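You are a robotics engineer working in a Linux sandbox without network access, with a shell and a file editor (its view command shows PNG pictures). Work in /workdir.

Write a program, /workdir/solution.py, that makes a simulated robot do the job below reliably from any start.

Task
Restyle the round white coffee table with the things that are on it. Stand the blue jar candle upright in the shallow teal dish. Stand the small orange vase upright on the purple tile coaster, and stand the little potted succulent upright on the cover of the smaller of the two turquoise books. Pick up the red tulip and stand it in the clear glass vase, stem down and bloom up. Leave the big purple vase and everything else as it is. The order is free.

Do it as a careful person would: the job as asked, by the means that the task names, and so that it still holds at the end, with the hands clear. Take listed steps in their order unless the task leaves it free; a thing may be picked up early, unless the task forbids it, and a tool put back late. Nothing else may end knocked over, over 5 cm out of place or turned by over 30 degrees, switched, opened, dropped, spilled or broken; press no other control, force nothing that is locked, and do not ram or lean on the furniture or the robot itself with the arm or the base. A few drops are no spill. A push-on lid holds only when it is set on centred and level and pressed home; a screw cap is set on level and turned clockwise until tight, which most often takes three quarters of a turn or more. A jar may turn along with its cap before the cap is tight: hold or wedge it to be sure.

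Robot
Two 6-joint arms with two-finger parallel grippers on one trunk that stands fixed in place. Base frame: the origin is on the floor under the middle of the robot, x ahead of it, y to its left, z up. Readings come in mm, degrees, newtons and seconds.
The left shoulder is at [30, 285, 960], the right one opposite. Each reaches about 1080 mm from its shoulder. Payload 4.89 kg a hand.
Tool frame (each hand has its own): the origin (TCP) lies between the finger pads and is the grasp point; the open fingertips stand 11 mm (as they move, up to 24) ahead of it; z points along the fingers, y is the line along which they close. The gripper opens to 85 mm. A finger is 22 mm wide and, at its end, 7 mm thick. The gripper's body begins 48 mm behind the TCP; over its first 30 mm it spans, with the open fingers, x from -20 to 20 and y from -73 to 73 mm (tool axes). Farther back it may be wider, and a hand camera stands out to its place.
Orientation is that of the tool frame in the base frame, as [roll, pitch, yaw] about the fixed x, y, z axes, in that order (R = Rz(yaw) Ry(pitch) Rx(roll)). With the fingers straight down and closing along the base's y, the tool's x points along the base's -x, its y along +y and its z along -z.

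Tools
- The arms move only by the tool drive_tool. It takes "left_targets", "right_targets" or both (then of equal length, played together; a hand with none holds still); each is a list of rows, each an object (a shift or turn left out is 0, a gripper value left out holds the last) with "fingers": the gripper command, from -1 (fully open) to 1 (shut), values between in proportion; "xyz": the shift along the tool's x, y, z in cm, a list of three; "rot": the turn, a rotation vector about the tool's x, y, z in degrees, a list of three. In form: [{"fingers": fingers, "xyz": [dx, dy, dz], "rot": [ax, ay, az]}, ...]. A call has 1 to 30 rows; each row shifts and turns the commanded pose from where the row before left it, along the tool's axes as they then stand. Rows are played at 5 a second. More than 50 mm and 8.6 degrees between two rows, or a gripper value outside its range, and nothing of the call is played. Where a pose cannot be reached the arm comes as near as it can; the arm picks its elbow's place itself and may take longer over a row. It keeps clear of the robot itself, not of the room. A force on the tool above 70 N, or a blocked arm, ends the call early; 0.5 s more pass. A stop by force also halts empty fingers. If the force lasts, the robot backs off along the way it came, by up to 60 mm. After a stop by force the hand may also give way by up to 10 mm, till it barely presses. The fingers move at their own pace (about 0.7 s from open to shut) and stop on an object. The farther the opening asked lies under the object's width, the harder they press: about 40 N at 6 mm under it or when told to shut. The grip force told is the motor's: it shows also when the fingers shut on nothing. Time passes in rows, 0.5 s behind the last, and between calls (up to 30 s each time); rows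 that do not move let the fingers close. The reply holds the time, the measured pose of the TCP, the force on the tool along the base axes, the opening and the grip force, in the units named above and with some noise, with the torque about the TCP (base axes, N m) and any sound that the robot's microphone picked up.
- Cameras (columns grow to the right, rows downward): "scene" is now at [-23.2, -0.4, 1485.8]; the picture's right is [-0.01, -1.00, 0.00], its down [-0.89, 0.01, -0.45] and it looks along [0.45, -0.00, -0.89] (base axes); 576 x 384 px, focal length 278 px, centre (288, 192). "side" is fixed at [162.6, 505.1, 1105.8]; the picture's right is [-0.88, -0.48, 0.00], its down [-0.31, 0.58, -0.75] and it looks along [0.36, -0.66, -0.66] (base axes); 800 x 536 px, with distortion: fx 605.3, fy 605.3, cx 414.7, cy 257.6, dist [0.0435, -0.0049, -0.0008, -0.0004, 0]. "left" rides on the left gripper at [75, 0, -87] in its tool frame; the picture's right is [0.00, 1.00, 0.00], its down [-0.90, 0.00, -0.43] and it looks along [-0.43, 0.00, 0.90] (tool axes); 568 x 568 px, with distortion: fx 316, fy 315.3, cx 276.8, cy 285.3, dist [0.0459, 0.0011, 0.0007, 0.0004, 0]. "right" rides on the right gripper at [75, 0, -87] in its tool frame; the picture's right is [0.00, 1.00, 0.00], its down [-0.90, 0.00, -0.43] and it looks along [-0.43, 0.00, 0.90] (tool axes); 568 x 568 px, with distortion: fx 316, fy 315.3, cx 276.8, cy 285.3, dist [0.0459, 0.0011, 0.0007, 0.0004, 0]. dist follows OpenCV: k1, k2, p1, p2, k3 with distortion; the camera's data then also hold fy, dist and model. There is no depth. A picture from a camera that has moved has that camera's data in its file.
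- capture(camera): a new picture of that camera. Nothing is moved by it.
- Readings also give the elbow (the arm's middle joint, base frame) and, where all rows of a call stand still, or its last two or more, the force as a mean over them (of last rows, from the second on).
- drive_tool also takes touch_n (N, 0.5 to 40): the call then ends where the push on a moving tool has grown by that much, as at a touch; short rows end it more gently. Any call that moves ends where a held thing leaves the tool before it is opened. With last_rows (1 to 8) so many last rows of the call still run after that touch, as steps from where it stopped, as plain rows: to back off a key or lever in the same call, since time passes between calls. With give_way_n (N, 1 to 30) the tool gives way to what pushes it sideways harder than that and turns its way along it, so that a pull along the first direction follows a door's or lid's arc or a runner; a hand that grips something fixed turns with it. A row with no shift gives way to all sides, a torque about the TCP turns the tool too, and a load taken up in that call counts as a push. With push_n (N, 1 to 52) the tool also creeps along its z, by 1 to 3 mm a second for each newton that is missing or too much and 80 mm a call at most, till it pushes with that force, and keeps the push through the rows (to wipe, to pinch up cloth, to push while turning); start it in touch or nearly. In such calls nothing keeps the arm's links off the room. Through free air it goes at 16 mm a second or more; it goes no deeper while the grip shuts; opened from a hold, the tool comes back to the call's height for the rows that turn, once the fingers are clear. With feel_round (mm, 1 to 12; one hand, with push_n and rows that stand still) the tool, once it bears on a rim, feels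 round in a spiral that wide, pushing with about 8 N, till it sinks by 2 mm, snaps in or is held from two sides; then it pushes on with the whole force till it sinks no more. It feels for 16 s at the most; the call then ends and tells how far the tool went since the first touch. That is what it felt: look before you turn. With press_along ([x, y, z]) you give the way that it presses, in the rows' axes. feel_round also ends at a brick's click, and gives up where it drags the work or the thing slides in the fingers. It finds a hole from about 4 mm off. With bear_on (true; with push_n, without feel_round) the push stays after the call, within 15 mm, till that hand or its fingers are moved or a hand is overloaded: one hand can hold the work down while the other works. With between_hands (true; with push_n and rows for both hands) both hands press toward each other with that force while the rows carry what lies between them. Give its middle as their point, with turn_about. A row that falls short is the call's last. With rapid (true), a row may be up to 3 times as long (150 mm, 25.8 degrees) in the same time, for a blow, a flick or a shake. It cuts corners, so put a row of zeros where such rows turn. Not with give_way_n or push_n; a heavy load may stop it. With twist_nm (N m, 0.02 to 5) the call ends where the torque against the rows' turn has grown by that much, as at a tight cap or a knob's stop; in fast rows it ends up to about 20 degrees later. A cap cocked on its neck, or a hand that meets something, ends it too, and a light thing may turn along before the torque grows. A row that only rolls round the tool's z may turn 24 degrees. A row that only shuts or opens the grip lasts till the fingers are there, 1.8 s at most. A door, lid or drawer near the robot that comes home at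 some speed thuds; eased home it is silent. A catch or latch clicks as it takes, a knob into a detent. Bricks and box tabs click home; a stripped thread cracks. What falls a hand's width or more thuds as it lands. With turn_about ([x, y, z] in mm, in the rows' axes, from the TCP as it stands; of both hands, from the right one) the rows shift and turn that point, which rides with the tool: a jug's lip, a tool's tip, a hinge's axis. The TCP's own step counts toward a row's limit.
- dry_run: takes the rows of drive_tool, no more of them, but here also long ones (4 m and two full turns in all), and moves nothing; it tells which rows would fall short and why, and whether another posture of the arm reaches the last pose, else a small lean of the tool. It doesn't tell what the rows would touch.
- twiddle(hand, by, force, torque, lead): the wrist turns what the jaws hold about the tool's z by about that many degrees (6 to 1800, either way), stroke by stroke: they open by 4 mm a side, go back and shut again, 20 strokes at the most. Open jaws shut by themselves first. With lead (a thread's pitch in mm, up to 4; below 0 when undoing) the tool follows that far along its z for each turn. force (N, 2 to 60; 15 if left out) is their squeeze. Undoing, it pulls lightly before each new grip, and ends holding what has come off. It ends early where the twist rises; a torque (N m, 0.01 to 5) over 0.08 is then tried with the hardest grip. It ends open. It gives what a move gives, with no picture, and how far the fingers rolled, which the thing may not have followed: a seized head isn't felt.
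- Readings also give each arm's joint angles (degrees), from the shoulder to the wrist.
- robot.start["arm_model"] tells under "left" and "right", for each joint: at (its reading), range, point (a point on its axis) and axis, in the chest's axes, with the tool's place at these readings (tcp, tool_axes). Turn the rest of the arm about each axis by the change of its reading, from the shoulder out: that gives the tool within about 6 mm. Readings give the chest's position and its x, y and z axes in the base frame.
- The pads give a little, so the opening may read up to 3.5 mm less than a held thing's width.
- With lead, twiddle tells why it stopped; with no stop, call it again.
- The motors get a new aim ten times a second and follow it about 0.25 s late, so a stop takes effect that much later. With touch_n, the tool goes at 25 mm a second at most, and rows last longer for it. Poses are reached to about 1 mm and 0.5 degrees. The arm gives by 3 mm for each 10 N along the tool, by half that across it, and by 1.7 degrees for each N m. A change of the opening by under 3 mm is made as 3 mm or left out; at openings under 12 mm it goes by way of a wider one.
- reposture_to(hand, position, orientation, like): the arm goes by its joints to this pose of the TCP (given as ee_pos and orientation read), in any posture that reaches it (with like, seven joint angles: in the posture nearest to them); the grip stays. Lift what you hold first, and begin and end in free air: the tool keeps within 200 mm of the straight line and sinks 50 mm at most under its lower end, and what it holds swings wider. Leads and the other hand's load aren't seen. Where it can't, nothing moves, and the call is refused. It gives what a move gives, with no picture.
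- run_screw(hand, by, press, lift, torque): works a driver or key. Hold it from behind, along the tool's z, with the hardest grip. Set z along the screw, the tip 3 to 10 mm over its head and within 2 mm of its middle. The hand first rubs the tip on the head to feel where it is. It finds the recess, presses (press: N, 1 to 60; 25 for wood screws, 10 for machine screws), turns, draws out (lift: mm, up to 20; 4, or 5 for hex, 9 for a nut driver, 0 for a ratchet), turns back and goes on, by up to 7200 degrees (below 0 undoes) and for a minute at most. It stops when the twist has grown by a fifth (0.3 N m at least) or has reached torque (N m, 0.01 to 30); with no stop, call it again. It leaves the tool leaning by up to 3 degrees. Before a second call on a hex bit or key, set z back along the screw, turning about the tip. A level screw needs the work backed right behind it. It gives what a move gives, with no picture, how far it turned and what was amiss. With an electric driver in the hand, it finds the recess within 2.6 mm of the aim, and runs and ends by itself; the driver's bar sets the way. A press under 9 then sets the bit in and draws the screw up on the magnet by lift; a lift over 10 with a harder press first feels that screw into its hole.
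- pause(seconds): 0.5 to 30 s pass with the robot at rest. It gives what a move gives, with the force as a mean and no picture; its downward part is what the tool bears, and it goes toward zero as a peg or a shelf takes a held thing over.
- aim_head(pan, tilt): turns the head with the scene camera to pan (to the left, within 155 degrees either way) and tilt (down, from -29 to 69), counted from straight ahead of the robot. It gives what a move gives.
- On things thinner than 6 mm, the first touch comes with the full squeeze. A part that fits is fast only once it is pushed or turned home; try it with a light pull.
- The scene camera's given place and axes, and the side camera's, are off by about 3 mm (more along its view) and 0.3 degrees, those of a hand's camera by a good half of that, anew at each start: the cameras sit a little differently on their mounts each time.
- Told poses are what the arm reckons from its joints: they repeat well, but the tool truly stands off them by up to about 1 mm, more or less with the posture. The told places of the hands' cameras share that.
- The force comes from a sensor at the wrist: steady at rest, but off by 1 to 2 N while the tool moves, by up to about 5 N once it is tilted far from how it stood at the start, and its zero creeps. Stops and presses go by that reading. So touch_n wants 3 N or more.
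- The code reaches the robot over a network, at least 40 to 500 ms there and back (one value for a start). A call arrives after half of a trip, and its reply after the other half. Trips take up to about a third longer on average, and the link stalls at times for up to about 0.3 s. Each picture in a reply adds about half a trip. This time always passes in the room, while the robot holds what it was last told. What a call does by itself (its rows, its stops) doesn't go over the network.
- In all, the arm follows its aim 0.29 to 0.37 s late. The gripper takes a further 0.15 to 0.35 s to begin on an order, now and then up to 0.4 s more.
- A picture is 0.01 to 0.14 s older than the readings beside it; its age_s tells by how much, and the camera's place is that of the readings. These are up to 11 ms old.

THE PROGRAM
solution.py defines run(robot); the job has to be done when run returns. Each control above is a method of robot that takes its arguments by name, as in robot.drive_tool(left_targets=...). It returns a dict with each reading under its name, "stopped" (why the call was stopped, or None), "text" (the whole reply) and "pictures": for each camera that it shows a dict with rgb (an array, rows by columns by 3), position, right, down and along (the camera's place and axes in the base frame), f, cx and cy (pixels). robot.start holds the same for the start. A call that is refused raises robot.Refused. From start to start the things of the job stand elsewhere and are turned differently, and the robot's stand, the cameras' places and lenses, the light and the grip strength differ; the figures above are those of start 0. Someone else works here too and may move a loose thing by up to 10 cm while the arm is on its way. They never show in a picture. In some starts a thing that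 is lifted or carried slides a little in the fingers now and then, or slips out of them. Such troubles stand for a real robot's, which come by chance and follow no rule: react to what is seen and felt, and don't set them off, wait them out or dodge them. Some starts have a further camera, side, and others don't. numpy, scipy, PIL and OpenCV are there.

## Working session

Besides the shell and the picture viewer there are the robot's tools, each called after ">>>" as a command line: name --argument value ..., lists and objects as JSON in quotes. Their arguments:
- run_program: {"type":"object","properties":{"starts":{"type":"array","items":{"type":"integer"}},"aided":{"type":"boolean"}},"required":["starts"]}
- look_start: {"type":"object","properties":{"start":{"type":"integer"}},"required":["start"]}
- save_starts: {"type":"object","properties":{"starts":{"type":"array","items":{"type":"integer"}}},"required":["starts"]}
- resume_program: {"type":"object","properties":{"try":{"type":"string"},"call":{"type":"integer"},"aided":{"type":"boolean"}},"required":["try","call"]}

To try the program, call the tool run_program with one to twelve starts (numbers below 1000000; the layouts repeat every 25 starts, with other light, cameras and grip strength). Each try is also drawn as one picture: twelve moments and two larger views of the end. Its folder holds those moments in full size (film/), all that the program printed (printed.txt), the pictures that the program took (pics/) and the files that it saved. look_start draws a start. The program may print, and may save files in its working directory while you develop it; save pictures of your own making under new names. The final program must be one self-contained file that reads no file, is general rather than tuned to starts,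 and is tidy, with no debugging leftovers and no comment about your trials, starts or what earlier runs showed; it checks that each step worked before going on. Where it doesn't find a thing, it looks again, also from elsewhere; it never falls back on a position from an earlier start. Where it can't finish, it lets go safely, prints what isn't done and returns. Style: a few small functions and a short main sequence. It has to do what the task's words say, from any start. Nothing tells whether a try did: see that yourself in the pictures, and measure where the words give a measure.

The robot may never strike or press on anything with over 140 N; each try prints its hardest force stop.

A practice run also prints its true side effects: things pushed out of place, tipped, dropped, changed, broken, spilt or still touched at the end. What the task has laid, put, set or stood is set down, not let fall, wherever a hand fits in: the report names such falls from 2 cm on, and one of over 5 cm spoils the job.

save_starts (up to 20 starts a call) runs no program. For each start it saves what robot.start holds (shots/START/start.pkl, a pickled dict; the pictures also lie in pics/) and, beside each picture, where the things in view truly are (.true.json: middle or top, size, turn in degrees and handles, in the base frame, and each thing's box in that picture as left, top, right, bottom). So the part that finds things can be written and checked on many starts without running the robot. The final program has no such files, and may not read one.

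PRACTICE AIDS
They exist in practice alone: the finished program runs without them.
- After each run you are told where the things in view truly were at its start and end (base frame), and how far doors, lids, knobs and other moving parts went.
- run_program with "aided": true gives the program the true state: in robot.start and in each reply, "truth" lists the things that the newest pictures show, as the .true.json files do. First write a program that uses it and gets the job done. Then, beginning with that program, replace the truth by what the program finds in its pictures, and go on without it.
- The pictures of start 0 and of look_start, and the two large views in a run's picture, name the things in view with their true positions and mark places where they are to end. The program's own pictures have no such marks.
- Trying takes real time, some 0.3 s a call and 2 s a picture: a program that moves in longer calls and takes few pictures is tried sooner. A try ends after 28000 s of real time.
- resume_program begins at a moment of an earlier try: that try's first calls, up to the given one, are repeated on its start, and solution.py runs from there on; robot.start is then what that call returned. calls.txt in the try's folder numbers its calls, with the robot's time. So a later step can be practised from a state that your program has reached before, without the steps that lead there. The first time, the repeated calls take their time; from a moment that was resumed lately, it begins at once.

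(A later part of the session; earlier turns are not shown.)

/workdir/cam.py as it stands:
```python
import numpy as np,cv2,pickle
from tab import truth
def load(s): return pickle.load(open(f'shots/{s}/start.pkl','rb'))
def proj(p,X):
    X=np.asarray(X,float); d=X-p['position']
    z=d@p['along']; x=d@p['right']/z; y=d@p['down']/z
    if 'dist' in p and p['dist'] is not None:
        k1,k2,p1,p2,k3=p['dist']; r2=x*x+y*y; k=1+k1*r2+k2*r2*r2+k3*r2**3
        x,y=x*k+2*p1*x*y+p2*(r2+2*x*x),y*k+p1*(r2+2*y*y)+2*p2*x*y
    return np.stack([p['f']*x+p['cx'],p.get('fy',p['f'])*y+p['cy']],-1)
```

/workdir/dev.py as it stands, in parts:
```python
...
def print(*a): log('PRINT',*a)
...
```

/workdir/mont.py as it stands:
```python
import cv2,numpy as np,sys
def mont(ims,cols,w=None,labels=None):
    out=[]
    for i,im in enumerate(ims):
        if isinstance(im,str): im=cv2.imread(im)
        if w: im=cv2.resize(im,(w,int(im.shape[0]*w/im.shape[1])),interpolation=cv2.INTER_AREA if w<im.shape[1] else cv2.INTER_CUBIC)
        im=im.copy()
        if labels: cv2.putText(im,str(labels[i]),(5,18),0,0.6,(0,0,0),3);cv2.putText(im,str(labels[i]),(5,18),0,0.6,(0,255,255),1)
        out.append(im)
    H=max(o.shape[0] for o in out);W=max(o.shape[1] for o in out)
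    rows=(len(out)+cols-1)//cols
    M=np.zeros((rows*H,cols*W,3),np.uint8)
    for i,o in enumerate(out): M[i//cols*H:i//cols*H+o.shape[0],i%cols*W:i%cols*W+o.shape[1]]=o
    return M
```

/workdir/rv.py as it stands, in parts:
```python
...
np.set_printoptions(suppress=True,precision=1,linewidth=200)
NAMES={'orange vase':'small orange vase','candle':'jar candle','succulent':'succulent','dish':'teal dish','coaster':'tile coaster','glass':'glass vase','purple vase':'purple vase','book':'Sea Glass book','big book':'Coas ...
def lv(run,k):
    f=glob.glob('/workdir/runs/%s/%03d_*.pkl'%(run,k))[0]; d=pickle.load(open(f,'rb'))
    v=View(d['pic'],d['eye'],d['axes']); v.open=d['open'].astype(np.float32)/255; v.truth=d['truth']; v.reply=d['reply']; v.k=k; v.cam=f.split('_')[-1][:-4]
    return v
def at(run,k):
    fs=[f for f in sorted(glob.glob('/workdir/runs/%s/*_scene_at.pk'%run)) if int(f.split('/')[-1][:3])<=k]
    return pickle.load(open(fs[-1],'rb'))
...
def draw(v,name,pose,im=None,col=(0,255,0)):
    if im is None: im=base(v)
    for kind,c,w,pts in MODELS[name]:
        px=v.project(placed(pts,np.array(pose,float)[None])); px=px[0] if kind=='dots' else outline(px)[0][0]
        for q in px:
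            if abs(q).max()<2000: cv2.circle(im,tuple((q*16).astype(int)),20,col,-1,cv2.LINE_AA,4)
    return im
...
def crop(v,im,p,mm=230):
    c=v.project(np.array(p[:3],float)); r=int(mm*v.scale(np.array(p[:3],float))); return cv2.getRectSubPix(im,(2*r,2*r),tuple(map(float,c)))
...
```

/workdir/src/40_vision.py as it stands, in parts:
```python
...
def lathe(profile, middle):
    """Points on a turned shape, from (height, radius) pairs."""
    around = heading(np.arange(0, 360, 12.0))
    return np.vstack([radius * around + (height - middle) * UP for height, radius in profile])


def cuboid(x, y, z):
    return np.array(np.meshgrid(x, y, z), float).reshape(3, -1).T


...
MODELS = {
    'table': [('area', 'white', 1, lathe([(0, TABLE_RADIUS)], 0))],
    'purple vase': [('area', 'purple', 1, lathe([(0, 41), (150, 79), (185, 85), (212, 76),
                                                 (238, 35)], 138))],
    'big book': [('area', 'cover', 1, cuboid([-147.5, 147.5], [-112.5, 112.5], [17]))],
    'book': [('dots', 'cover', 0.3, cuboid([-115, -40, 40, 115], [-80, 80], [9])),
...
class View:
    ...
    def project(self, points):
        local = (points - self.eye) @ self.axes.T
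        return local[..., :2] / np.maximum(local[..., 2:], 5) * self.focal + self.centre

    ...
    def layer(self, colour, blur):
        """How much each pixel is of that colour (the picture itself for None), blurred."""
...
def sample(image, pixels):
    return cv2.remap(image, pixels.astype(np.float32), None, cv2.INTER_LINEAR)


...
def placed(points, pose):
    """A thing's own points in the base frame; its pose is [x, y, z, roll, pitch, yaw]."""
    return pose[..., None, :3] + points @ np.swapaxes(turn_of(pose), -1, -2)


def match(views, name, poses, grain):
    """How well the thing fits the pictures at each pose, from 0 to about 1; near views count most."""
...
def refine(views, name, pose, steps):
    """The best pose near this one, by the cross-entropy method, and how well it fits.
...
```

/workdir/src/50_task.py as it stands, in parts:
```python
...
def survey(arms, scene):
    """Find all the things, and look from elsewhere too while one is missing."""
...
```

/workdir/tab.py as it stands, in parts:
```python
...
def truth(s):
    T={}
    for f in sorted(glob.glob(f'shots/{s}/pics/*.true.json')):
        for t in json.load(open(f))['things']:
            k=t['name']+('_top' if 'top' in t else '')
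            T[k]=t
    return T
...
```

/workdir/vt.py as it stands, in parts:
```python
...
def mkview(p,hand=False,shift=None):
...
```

View /workdir/v/a.png

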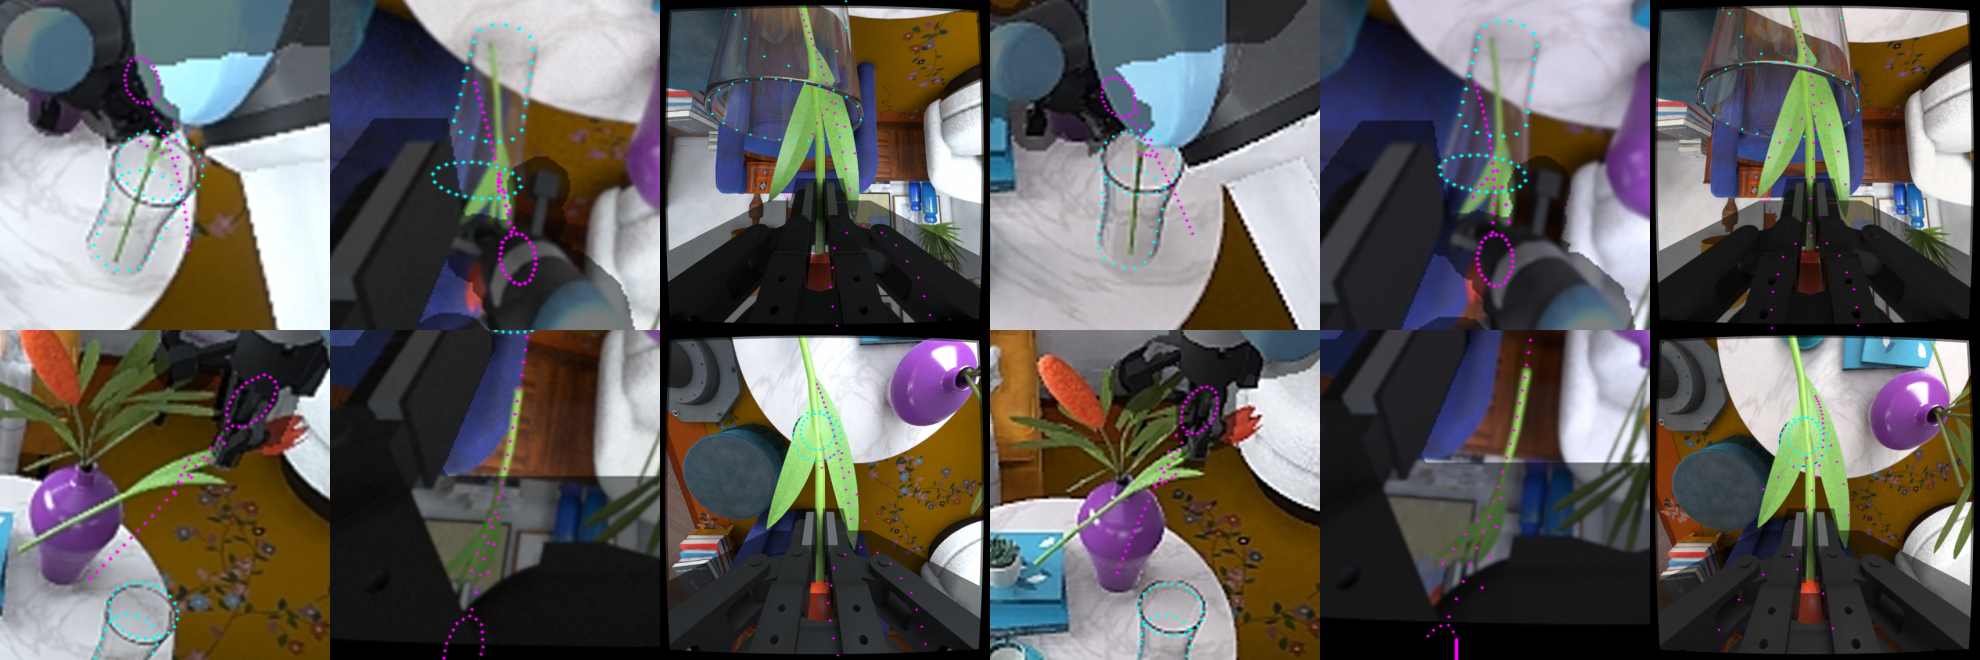

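```bash
cd /workdir && grep -B3 "PRINT candle" runs/011_start7/log.txt | cut -c1-160; sed -n '4,52p' runs/011_start9/log.txt | grep -v jaws | cut -c1-150 | head -42; grep "BIG" runs/011_start16/log.txt | grep book | cut -c1-150
```

```text
  #64 112.80 l [ 616.2   99.   522.1 -130.3   30.1] F [1.0, 1.0, -2.3] w 74.80 
    hold candle [33, 34, 35] slid 3.58 [616.   98.8 507.8   0.1   0.   -0.4] 0.47 err [-1.  -2.2 -1.2] tilt 0
    fit dish [33, 34, 35] [612.9  98.8 417.5   0.    0.    0. ] 0.23 err [-0.1 -0.2 -0.5] tilt 0 r125
PRINT candle: the dish is not to be seen
--
  #95 168.70 l [ 616.   100.2  522.8 -130.    15. ] F [0.6, 0.0, -3.0] w 74.80 
    hold candle [47, 48, 49] slid 0.46 [616.1 100.2 510.   -0.2  -0.4   0.1] 0.50 err [ 0.1 -0.8  1. ] tilt 0
    fit dish [47, 48, 49] [612.7  98.8 417.5   0.    0.    0. ] 0.23 err [-0.3 -0.2 -0.5] tilt 0 r125
PRINT candle: the dish is not to be seen
CHOOSE orange vase coaster left (8, 45, 2, 46) [0. 0. 0.] [906.9  95.4 500.  -30.   45. ] [688.  292.4 460.  -30.   45. ]
  #6 22.00 l [849.9 126.7 621.2 -30.2  44.4] F [-1.1, 3.5, 0.0] w 85.10 
    fit orange vase [4] [906.1  95.3 502.    0.    0.    0. ] 0.53 err [0.1 0.3 0. ] tilt 0 r125
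  #9 27.00 l [850.5 128.  563.1 -29.8  45.1] F [-0.5, 3.3, -1.7] w 85.10 
    fit orange vase [5] [907.   95.6 502.    0.    0.    0. ] 0.58 err [1.  0.6 0. ] tilt 0 r125
  #11 30.30 l [877.1 112.1 532.3 -30.2  45.3] F [-1.3, 3.2, -1.0] w 85.10 
    fit orange vase [6] [912.2  94.5 496.  -86.    0.  253.6] 0.51 err [ 6.2 -0.5 -6. ] tilt 0 r125
  #13 33.60 l [850.5 128.6 624.2 -29.7  45.1] F [0.0, 3.3, -1.3] w 85.10 
    fit orange vase [7, 8, 9] [906.7  95.1 502.    0.    0.    0. ] 0.53 err [0.7 0.1 0. ] tilt 0 r125
CHOOSE orange vase coaster left (8, 45, 2, 46) [0. 0. 0.] [904.9  96.1 500.  -30.   45. ] [688.  292.4 460.  -30.   45. ]
    fit orange vase [10] [906.5  95.2 502.    0.    0.    0. ] 0.53 err [0.5 0.2 0. ] tilt 0 r125
  #19 40.90 l [849.8 128.  563.2 -30.2  44.7] F [-1.1, 2.4, -1.3] w 85.10 
    fit orange vase [11] [907.3  95.7 502.    0.    0.    0. ] 0.60 err [1.3 0.7 0. ] tilt 0 r125
  #21 44.20 l [877.7 112.5 532.  -30.2  45.1] F [-0.8, 3.1, -1.1] w 85.10 
    fit orange vase [12] [912.7  94.6 496.  -86.    0.  254.1] 0.52 err [ 6.7 -0.4 -6. ] tilt 0 BIG r125
  #23 47.70 l [850.3 128.6 623.3 -29.6  44.9] F [-0.7, 3.2, -1.0] w 85.10 
    fit orange vase [13, 14, 15] [906.3  95.4 502.    0.    0.    0. ] 0.52 err [0.3 0.4 0. ] tilt 0 r125
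CHOOSE orange vase coaster left (8, 45, 2, 46) [0. 0. 0.] [904.5  96.4 500.  -30.   45. ] [688.  292.4 460.  -30.   45. ]
    fit orange vase [16] [906.4  95.4 502.    0.    0.    0. ] 0.53 err [0.4 0.4 0. ] tilt 0 r125
  #29 55.00 l [850.  128.2 564.  -30.2  45.2] F [-0.1, 3.1, -1.2] w 85.10 
    fit orange vase [17] [907.1  95.5 502.    0.    0.    0. ] 0.61 err [1.1 0.5 0. ] tilt 0 r125
  #31 58.50 l [877.5 112.6 532.  -30.2  44.7] F [-1.0, 3.0, -1.6] w 85.10 
    fit orange vase [18] [912.2  94.7 496.  -86.    0.  253.7] 0.52 err [ 6.2 -0.3 -6. ] tilt 0 r125
  #33 61.80 l [849.9 128.5 623.6 -29.7  45.4] F [0.1, 3.5, -1.5] w 85.10 
    fit orange vase [19, 20, 21] [906.   95.3 502.    0.    0.    0. ] 0.52 err [0.  0.3 0. ] tilt 0 r125
  #37 67.70 l [451.  398.9 902.  -55.1  26.9] F [-1.6, 1.8, -0.6] w 85.10 
SURVEY t 67.70 pic 24 cpu 6 missing [] done [] 
CHOOSE orange vase coaster left (8, 45, 2, 46) [0. 0. 0.] [908.5  95.7 500.  -30.   45. ] [689.6 292.9 460.  -30.   45. ]
  #41 79.20 l [852.  127.8 621.5 -30.2  44.7] F [-0.9, 3.7, -0.9] w 85.10 
    fit orange vase [25] [906.1  95.1 502.    0.    0.    0. ] 0.54 err [0.1 0.1 0. ] tilt 0 r125
  #44 84.20 l [850.  127.8 563.6 -30.   45.1] F [-1.0, 3.4, -1.0] w 85.10 
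    fit orange vase [26] [907.1  95.6 502.    0.    0.    0. ] 0.58 err [1.1 0.6 0. ] tilt 0 r125
  #46 87.60 l [877.4 112.8 532.3 -30.1  44.8] F [-0.1, 3.2, -1.6] w 85.10 
    fit orange vase [27] [912.6  94.6 496.  -86.    0.  255. ] 0.53 err [ 6.6 -0.4 -6. ] tilt 0 r125
  #48 91.00 l [849.8 128.5 622.8 -29.6  45.3] F [-0.7, 2.7, -1.3] w 85.10 
    fit orange vase [28, 29, 30] [906.2  95.1 502.    0.    0.    0. ] 0.52 err [0.2 0.1 0. ] tilt 0 r125
CHOOSE orange vase coaster left (8, 45, 2, 46) [0. 0. 0.] [904.5  96.1 500.  -30.   45. ] [689.6 292.9 460.  -30.   45. ]
    fit orange vase [31] [906.3  95.1 502.    0.    0.    0. ] 0.54 err [0.3 0.1 0. ] tilt 0 r125
  #54 98.10 l [849.2 128.2 564.2 -30.2  44.7] F [-0.4, 3.6, -0.7] w 85.10 
    fit orange vase [32] [907.3  95.6 502.    0.    0.    0. ] 0.61 err [1.3 0.6 0. ] tilt 0 r125
  #56 101.50 l [878.4 112.1 531.3 -29.9  45.1] F [-0.4, 3.2, -1.4] w 85.10 
    fit orange vase [33] [912.2  94.5 496.  -86.    0.  254.6] 0.52 err [ 6.2 -0.5 -6. ] tilt 0 r125
    fit big book [17, 18, 19] [933.2  95.3 419.    0.    0.   -1.6] 0.33 err [ 31.2 -39.7   0. ] tilt 0 BIG r125
    fit big book [49, 50, 51] [934.2 126.6 419.    0.    0.   86.5] 0.36 err [32.2 -8.4  0. ] tilt 0 BIG r125
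    fit book [59, 60, 61] [958.4  94.  445.    0.    0.    6.4] 0.43 err [ 21.4 -21.    0. ] tilt 0 BIG r110
    fit book [68, 69, 70] [935.9  65.2 445.    0.    0.   88. ] 0.39 err [ -1.1 -49.8   0. ] tilt 0 BIG r110
```

```bash
cd /workdir && cat > a.py <<'E'
from rv import *
ims=[]
v=lv('011_start7',34); ims.append(draw(v,'dish',[612.9,98.8,417.5,0,0,0]))
ims.append(cv2.cvtColor((v.layer('teal',0)*255).astype(np.uint8),cv2.COLOR_GRAY2BGR))
hsv=cv2.cvtColor(v.rgb,cv2.COLOR_RGB2HSV); px=v.project(placed(lathe([(25,62)],15.5),np.array([612.9,98.8,417.5,0,0,0]))); print(sample(hsv,px[None])[0][::3]*[1,100,100])
v=lv('011_start9',6); im=draw(v,'orange vase',[906,95,502,0,0,0]); ims.append(draw(v,'orange vase',[912.2,94.5,496,-86,0,253.6],im,(0,0,255)))
print(match([v],'orange vase',np.array([[906,95,502,0,0,0],[912.2,94.5,496,-86,0,253.6]]),.7)*100)
for k in (59,60,61):
    v=lv('011_start16',k); im=draw(v,'book',[937,115,445,0,0,86]); im=draw(v,'book',[958.4,94,445,0,0,6.4],im,(0,0,255)); ims.append(im if k==60 else crop(v,im,[937,115,445],300))
    print(k,match([v],'book',np.array([[937,115,445,0,0,86],[958.4,94,445,0,0,6.4]]),.7)*100)
cv2.imwrite('v/a.png',mont(ims,3,480))
E
python3 a.py; grep "fit book\|CHOOSE succ\|hold succ" runs/011_start16/log.txt | cut -c1-150
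```

```text
[[193.6  73.2  57.3]
 [194.6  69.7  49.8]
 [194.8  71.1  44.6]
 [194.9  75.1  35.2]
 [194.3  82.8  44.7]
 [202.3  40.3  95. ]
 [202.6  45.2  94.5]
 [ 33.3  51.9  53.7]
 [194.8  64.4  87.4]
 [192.1  77.1  68.1]]
[48.2 55.4]
59 [60.3 37.9]
60 [17.6 33.3]
61 [43.  34.7]
CHOOSE succulent table right (6, -45, 0, 55) [ -50. -100.    0.] [ 814.3 -270.1  457.   -70.   -45. ] [766.7 -91.1 457.  110.  -45. ]
    hold succulent [40, 41, 42] slid 1.90 [ 810.2 -267.5  493.7    0.1   -0.4    0.1] 0.37 err [-0.8  2.5 -0.3] tilt 0
    hold succulent [43, 44, 45] slid 2.81 [ 766.3  -92.3  511.8    0.1   -0.2 -179.6] 0.38 err [ 0.3 -2.3 -3.2] tilt 0
    hold succulent [46, 47, 48] slid 1.31 [758.8 -91.  450.7   0.1  -0.2 179.9] 0.35 err [ 0.8 -2.  -4.3] tilt 0
CHOOSE succulent book left (8, 45, 0, 55) [0. 0. 0.] [760.  -89.9 457.  -90.   45. ] [938.2 113.8 509.  -60.   45. ]
    hold succulent [56, 57, 58] slid 1.06 [757.6 -87.5 495.    0.    0.1  -0.1] 0.51 err [0.6 1.5 0. ] tilt 0
    hold succulent [59, 60, 61] slid 0.20 [937.5 114.3 567.5  -0.3  -0.4  30.6] 0.56 err [-0.5  1.3  0.5] tilt 0
    fit book [59, 60, 61] [958.4  94.  445.    0.    0.    6.4] 0.43 err [ 21.4 -21.    0. ] tilt 0 BIG r110
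    hold succulent [62, 63, 64] slid 0.09 [958.1  94.3 565.9  -0.2  -0.2  30.2] 0.58 err [-0.9  1.3 -0.1] tilt 0
    fit book [62, 63, 64] [936.2 116.9 445.    0.    0.   86.5] 0.48 err [-0.8  1.9  0. ] tilt 0 r110
    hold succulent [65, 66, 67] slid 0.15 [936.8 117.1 566.9   0.1  -0.1  30.2] 0.57 err [-0.2  1.1  0.9] tilt 0
    fit book [65, 66, 67] [937.3 113.5 445.    0.    0.   86.8] 0.49 err [ 0.3 -1.5  0. ] tilt 0 r110
    hold succulent [68, 69, 70] slid 1.23 [937.3 114.4 506.9  -0.   -0.4  30.6] 0.52 err [-0.7  2.4 -0.1] tilt 0
    fit book [68, 69, 70] [935.9  65.2 445.    0.    0.   88. ] 0.39 err [ -1.1 -49.8   0. ] tilt 0 BIG r110
```

View /workdir/v/a.png

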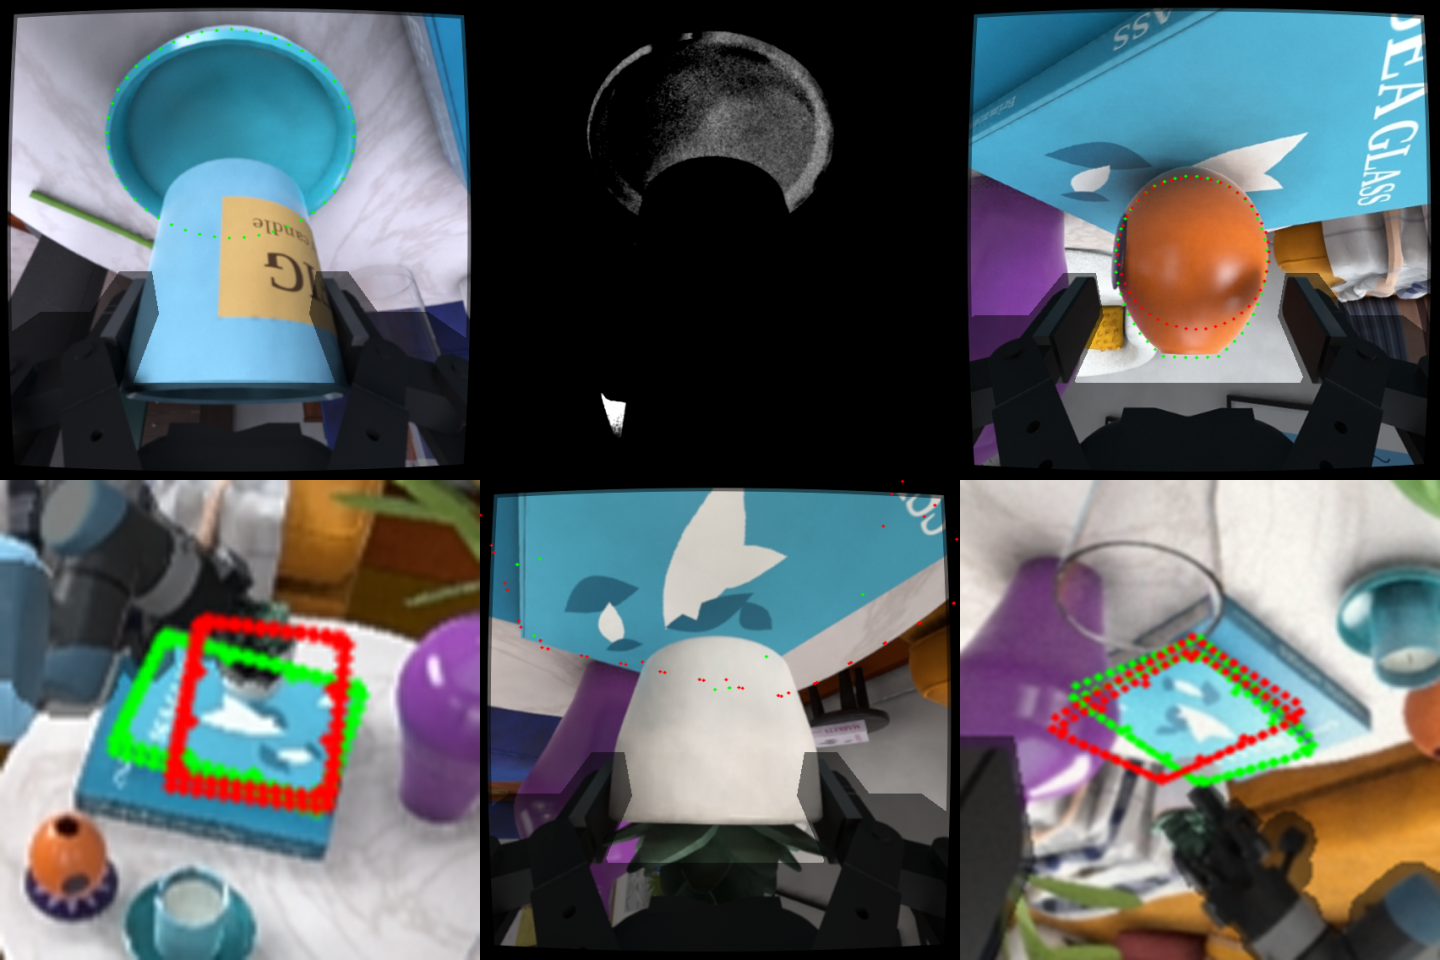

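```bash
cd /workdir && cat > wb.py <<'E'
from rv import *
import vt
def white(rgb):
    px=rgb.reshape(-1,3).astype(np.float32); top=px.max(1)
    px=px[(top<250)&(px.min(1)>0.72*top)&(top>90)]
    m=np.median(px/px.mean(1,keepdims=True),0); return m
def samples():
    for s in range(25,37):
        d=pickle.load(open('runs/008_start%d/survey.pkl'%s,'rb')); 
        T={t['name']:t for t in d['truth'] if 'centre' in t}
        for c in ('scene','left','right'):
            p=d[c]; yield s,c,p,vt.mkview(p,c!='scene'),T
    for s in (1,5,7,9,10,16):
        for k in (1,2,3):
            v=lv('011_start%d'%s,k); p=pickle.load(open(glob.glob('runs/011_start%d/%03d_*.pkl'%(s,k))[0],'rb'))['pic']; yield s,v.cam,p,v,lv('011_start%d'%s,3).truth
if __name__=='__main__':
  R={}
  for s,c,p,v,T in samples():
    w=white(p['rgb']); 
    for n,pts in [('teal dish',lathe([(0,10),(0,25),(0,40)],5)),('Sea Glass book',cuboid([-70,-60,70],[-70,-50,100],[9])),('jar candle',lathe([(0,10),(-15,10)],0)),('small orange vase',lathe([(0,10),(0,20)],0)),('purple vase',lathe([(0,10),(0,30)],0))]:
        if n not in T: continue
        px=v.project(np.array(T[n]['centre'])+pts)[None]; col=np.median(sample(v.rgb,px)[0],0)
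        R.setdefault(n,[]).append([cv2.cvtColor(x[None,None].astype(np.float32),cv2.COLOR_RGB2HSV)[0,0] for x in (col,col/w)])
    if c=='left': print(s,(w*100).round(),end=' ')
  for n,a in R.items():
    a=np.array(a); print('\n',n,'raw h',np.percentile(a[:,0,0],[0,5,50,95,100]),'wb h',np.percentile(a[:,1,0],[0,5,50,95,100]),'s',np.percentile(a[:,0,1]*100,[5,50,95]),np.percentile(a[:,1,1]*100,[5,50,95]),end='')
  print()
  for f in sorted(glob.glob('runs/011_start7/*left.pkl'))[:24:2]: print((white(pickle.load(open(f,'rb'))['pic']['rgb'])*100).round(),end=' ')
E
python3 -c "
import pickle; d=pickle.load(open('runs/008_start25/survey.pkl','rb')); print(d.keys())"; python3 wb.py
```

```text
dict_keys(['start', 'truth', 'scene', 'left', 'right', 'reply'])
25 [ 99. 100. 102.] 26 [ 98.  99. 103.] 27 [ 99.  99. 102.] 28 [ 98. 100. 103.] 29 [100.  99. 101.] 30 [101. 100.  99.] 31 [ 99.  99. 101.] 32 [100. 101.  99.] 33 [104.  99.  97.] 34 [ 97. 100. 103.] 35 [ 99.  99. 102.] 36 [101.  99. 100.] 1 [100.  98. 101.] 5 [ 99. 100. 101.] 7 [ 97.  97. 106.] 9 [100. 100. 101.] 10 [100.  99. 101.] 16 [104.  99.  97.] 
 teal dish raw h [181.7 182.9 188.3 190.  192.9] wb h [173.4 179.9 186.6 187.9 188.3] s [22.2 62.5 69.7] [22.7 62.8 68.8]
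 Sea Glass book raw h [184.8 189.6 197.7 205.  224.4] wb h [182.3 189.8 196.6 203.5 222.8] s [34.5 49.9 56.3] [36.  49.7 56. ]
 jar candle raw h [ 40.9 118.9 193.2 198.8 202. ] wb h [ 49.2 155.2 191.3 196.1 196.8] s [ 6.9 31.5 42.4] [ 8.7 31.3 39.3]
 small orange vase raw h [12.7 13.2 19.5 24.6 26.5] wb h [13.1 13.6 19.5 24.8 27. ] s [64.7 69.2 73. ] [65.3 69.6 72.2]
 purple vase raw h [274.8 277.8 283.4 293.  304.3] wb h [281.1 281.8 284.6 286.3 286.5] s [43.1 53.8 58.5] [43.  52.9 57.6]
[ 97.  97. 106.] [ 97.  97. 106.] [ 97.  97. 106.] [ 97.  97. 106.] [ 98.  97. 105.] [ 98.  97. 105.] [ 98.  97. 106.] [ 98.  96. 105.] [ 98.  97. 105.] [ 98.  97. 106.] [ 98.  97. 106.] [ 98.  97. 105.] 
```

```bash
cd /workdir && cat > a.py <<'E'
from rv import *
ims=[]
for run,k in [('011_start1',58),('011_start5',53),('011_start16',74),('011_start16',75)]:
    v=lv(run,k); p,s=refine([v],'tulip',at(run,k)['tulip'],np.diag([3,3,0,0,0,2.])); print(p,s,v.truth['red tulip'])
    u,x=np.meshgrid(np.arange(-190,190,.25),np.arange(-45,45,.25)); P=placed(np.stack([x,0*x,u],-1).reshape(-1,3),p).reshape(*u.shape,3)
    im=(sample(v.rgb,v.project(P))[...,::-1]*255).astype(np.uint8).copy()
    for kind,c,w,pts in MODELS['tulip']:
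        for q in pts:
            if abs(q[1])<2.1: cv2.circle(im,(int((q[2]+190)*4),int((q[0]+45)*4)),2,(255,0,255),-1)
    for t in range(-180,190,20): cv2.putText(im,str(t),((t+190)*4-10,12),0,.4,(255,0,0),1); cv2.line(im,((t+190)*4,14),((t+190)*4,24),(255,0,0))
    ims.append(im[40:-20])
cv2.imwrite('v/a.png',np.vstack(ims[:1]+ims[2:]))
E
python3 a.py 2>&1 | cut -c1-400 | head -2
```

```text
[515.3 -60.2 421.  -87.    0.  180.5] 0.5394152390067213 {'name': 'red tulip', 'centre': [518.0, -60.0, 421.0], 'size': [361.0, 69.0, 40.0], 'yaw': -90.0, 'tilt': 7, 'foot_top_z': [397.0, 446.0]}
[454.5   3.6 421.  -87.    0.  179.9] 0.5243602168776285 {'name': 'red tulip', 'centre': [456.0, 5.0, 421.0], 'size': [361.0, 69.0, 40.0], 'yaw': -90.0, 'tilt': 7, 'foot_top_z': [397.0, 446.0]}
```

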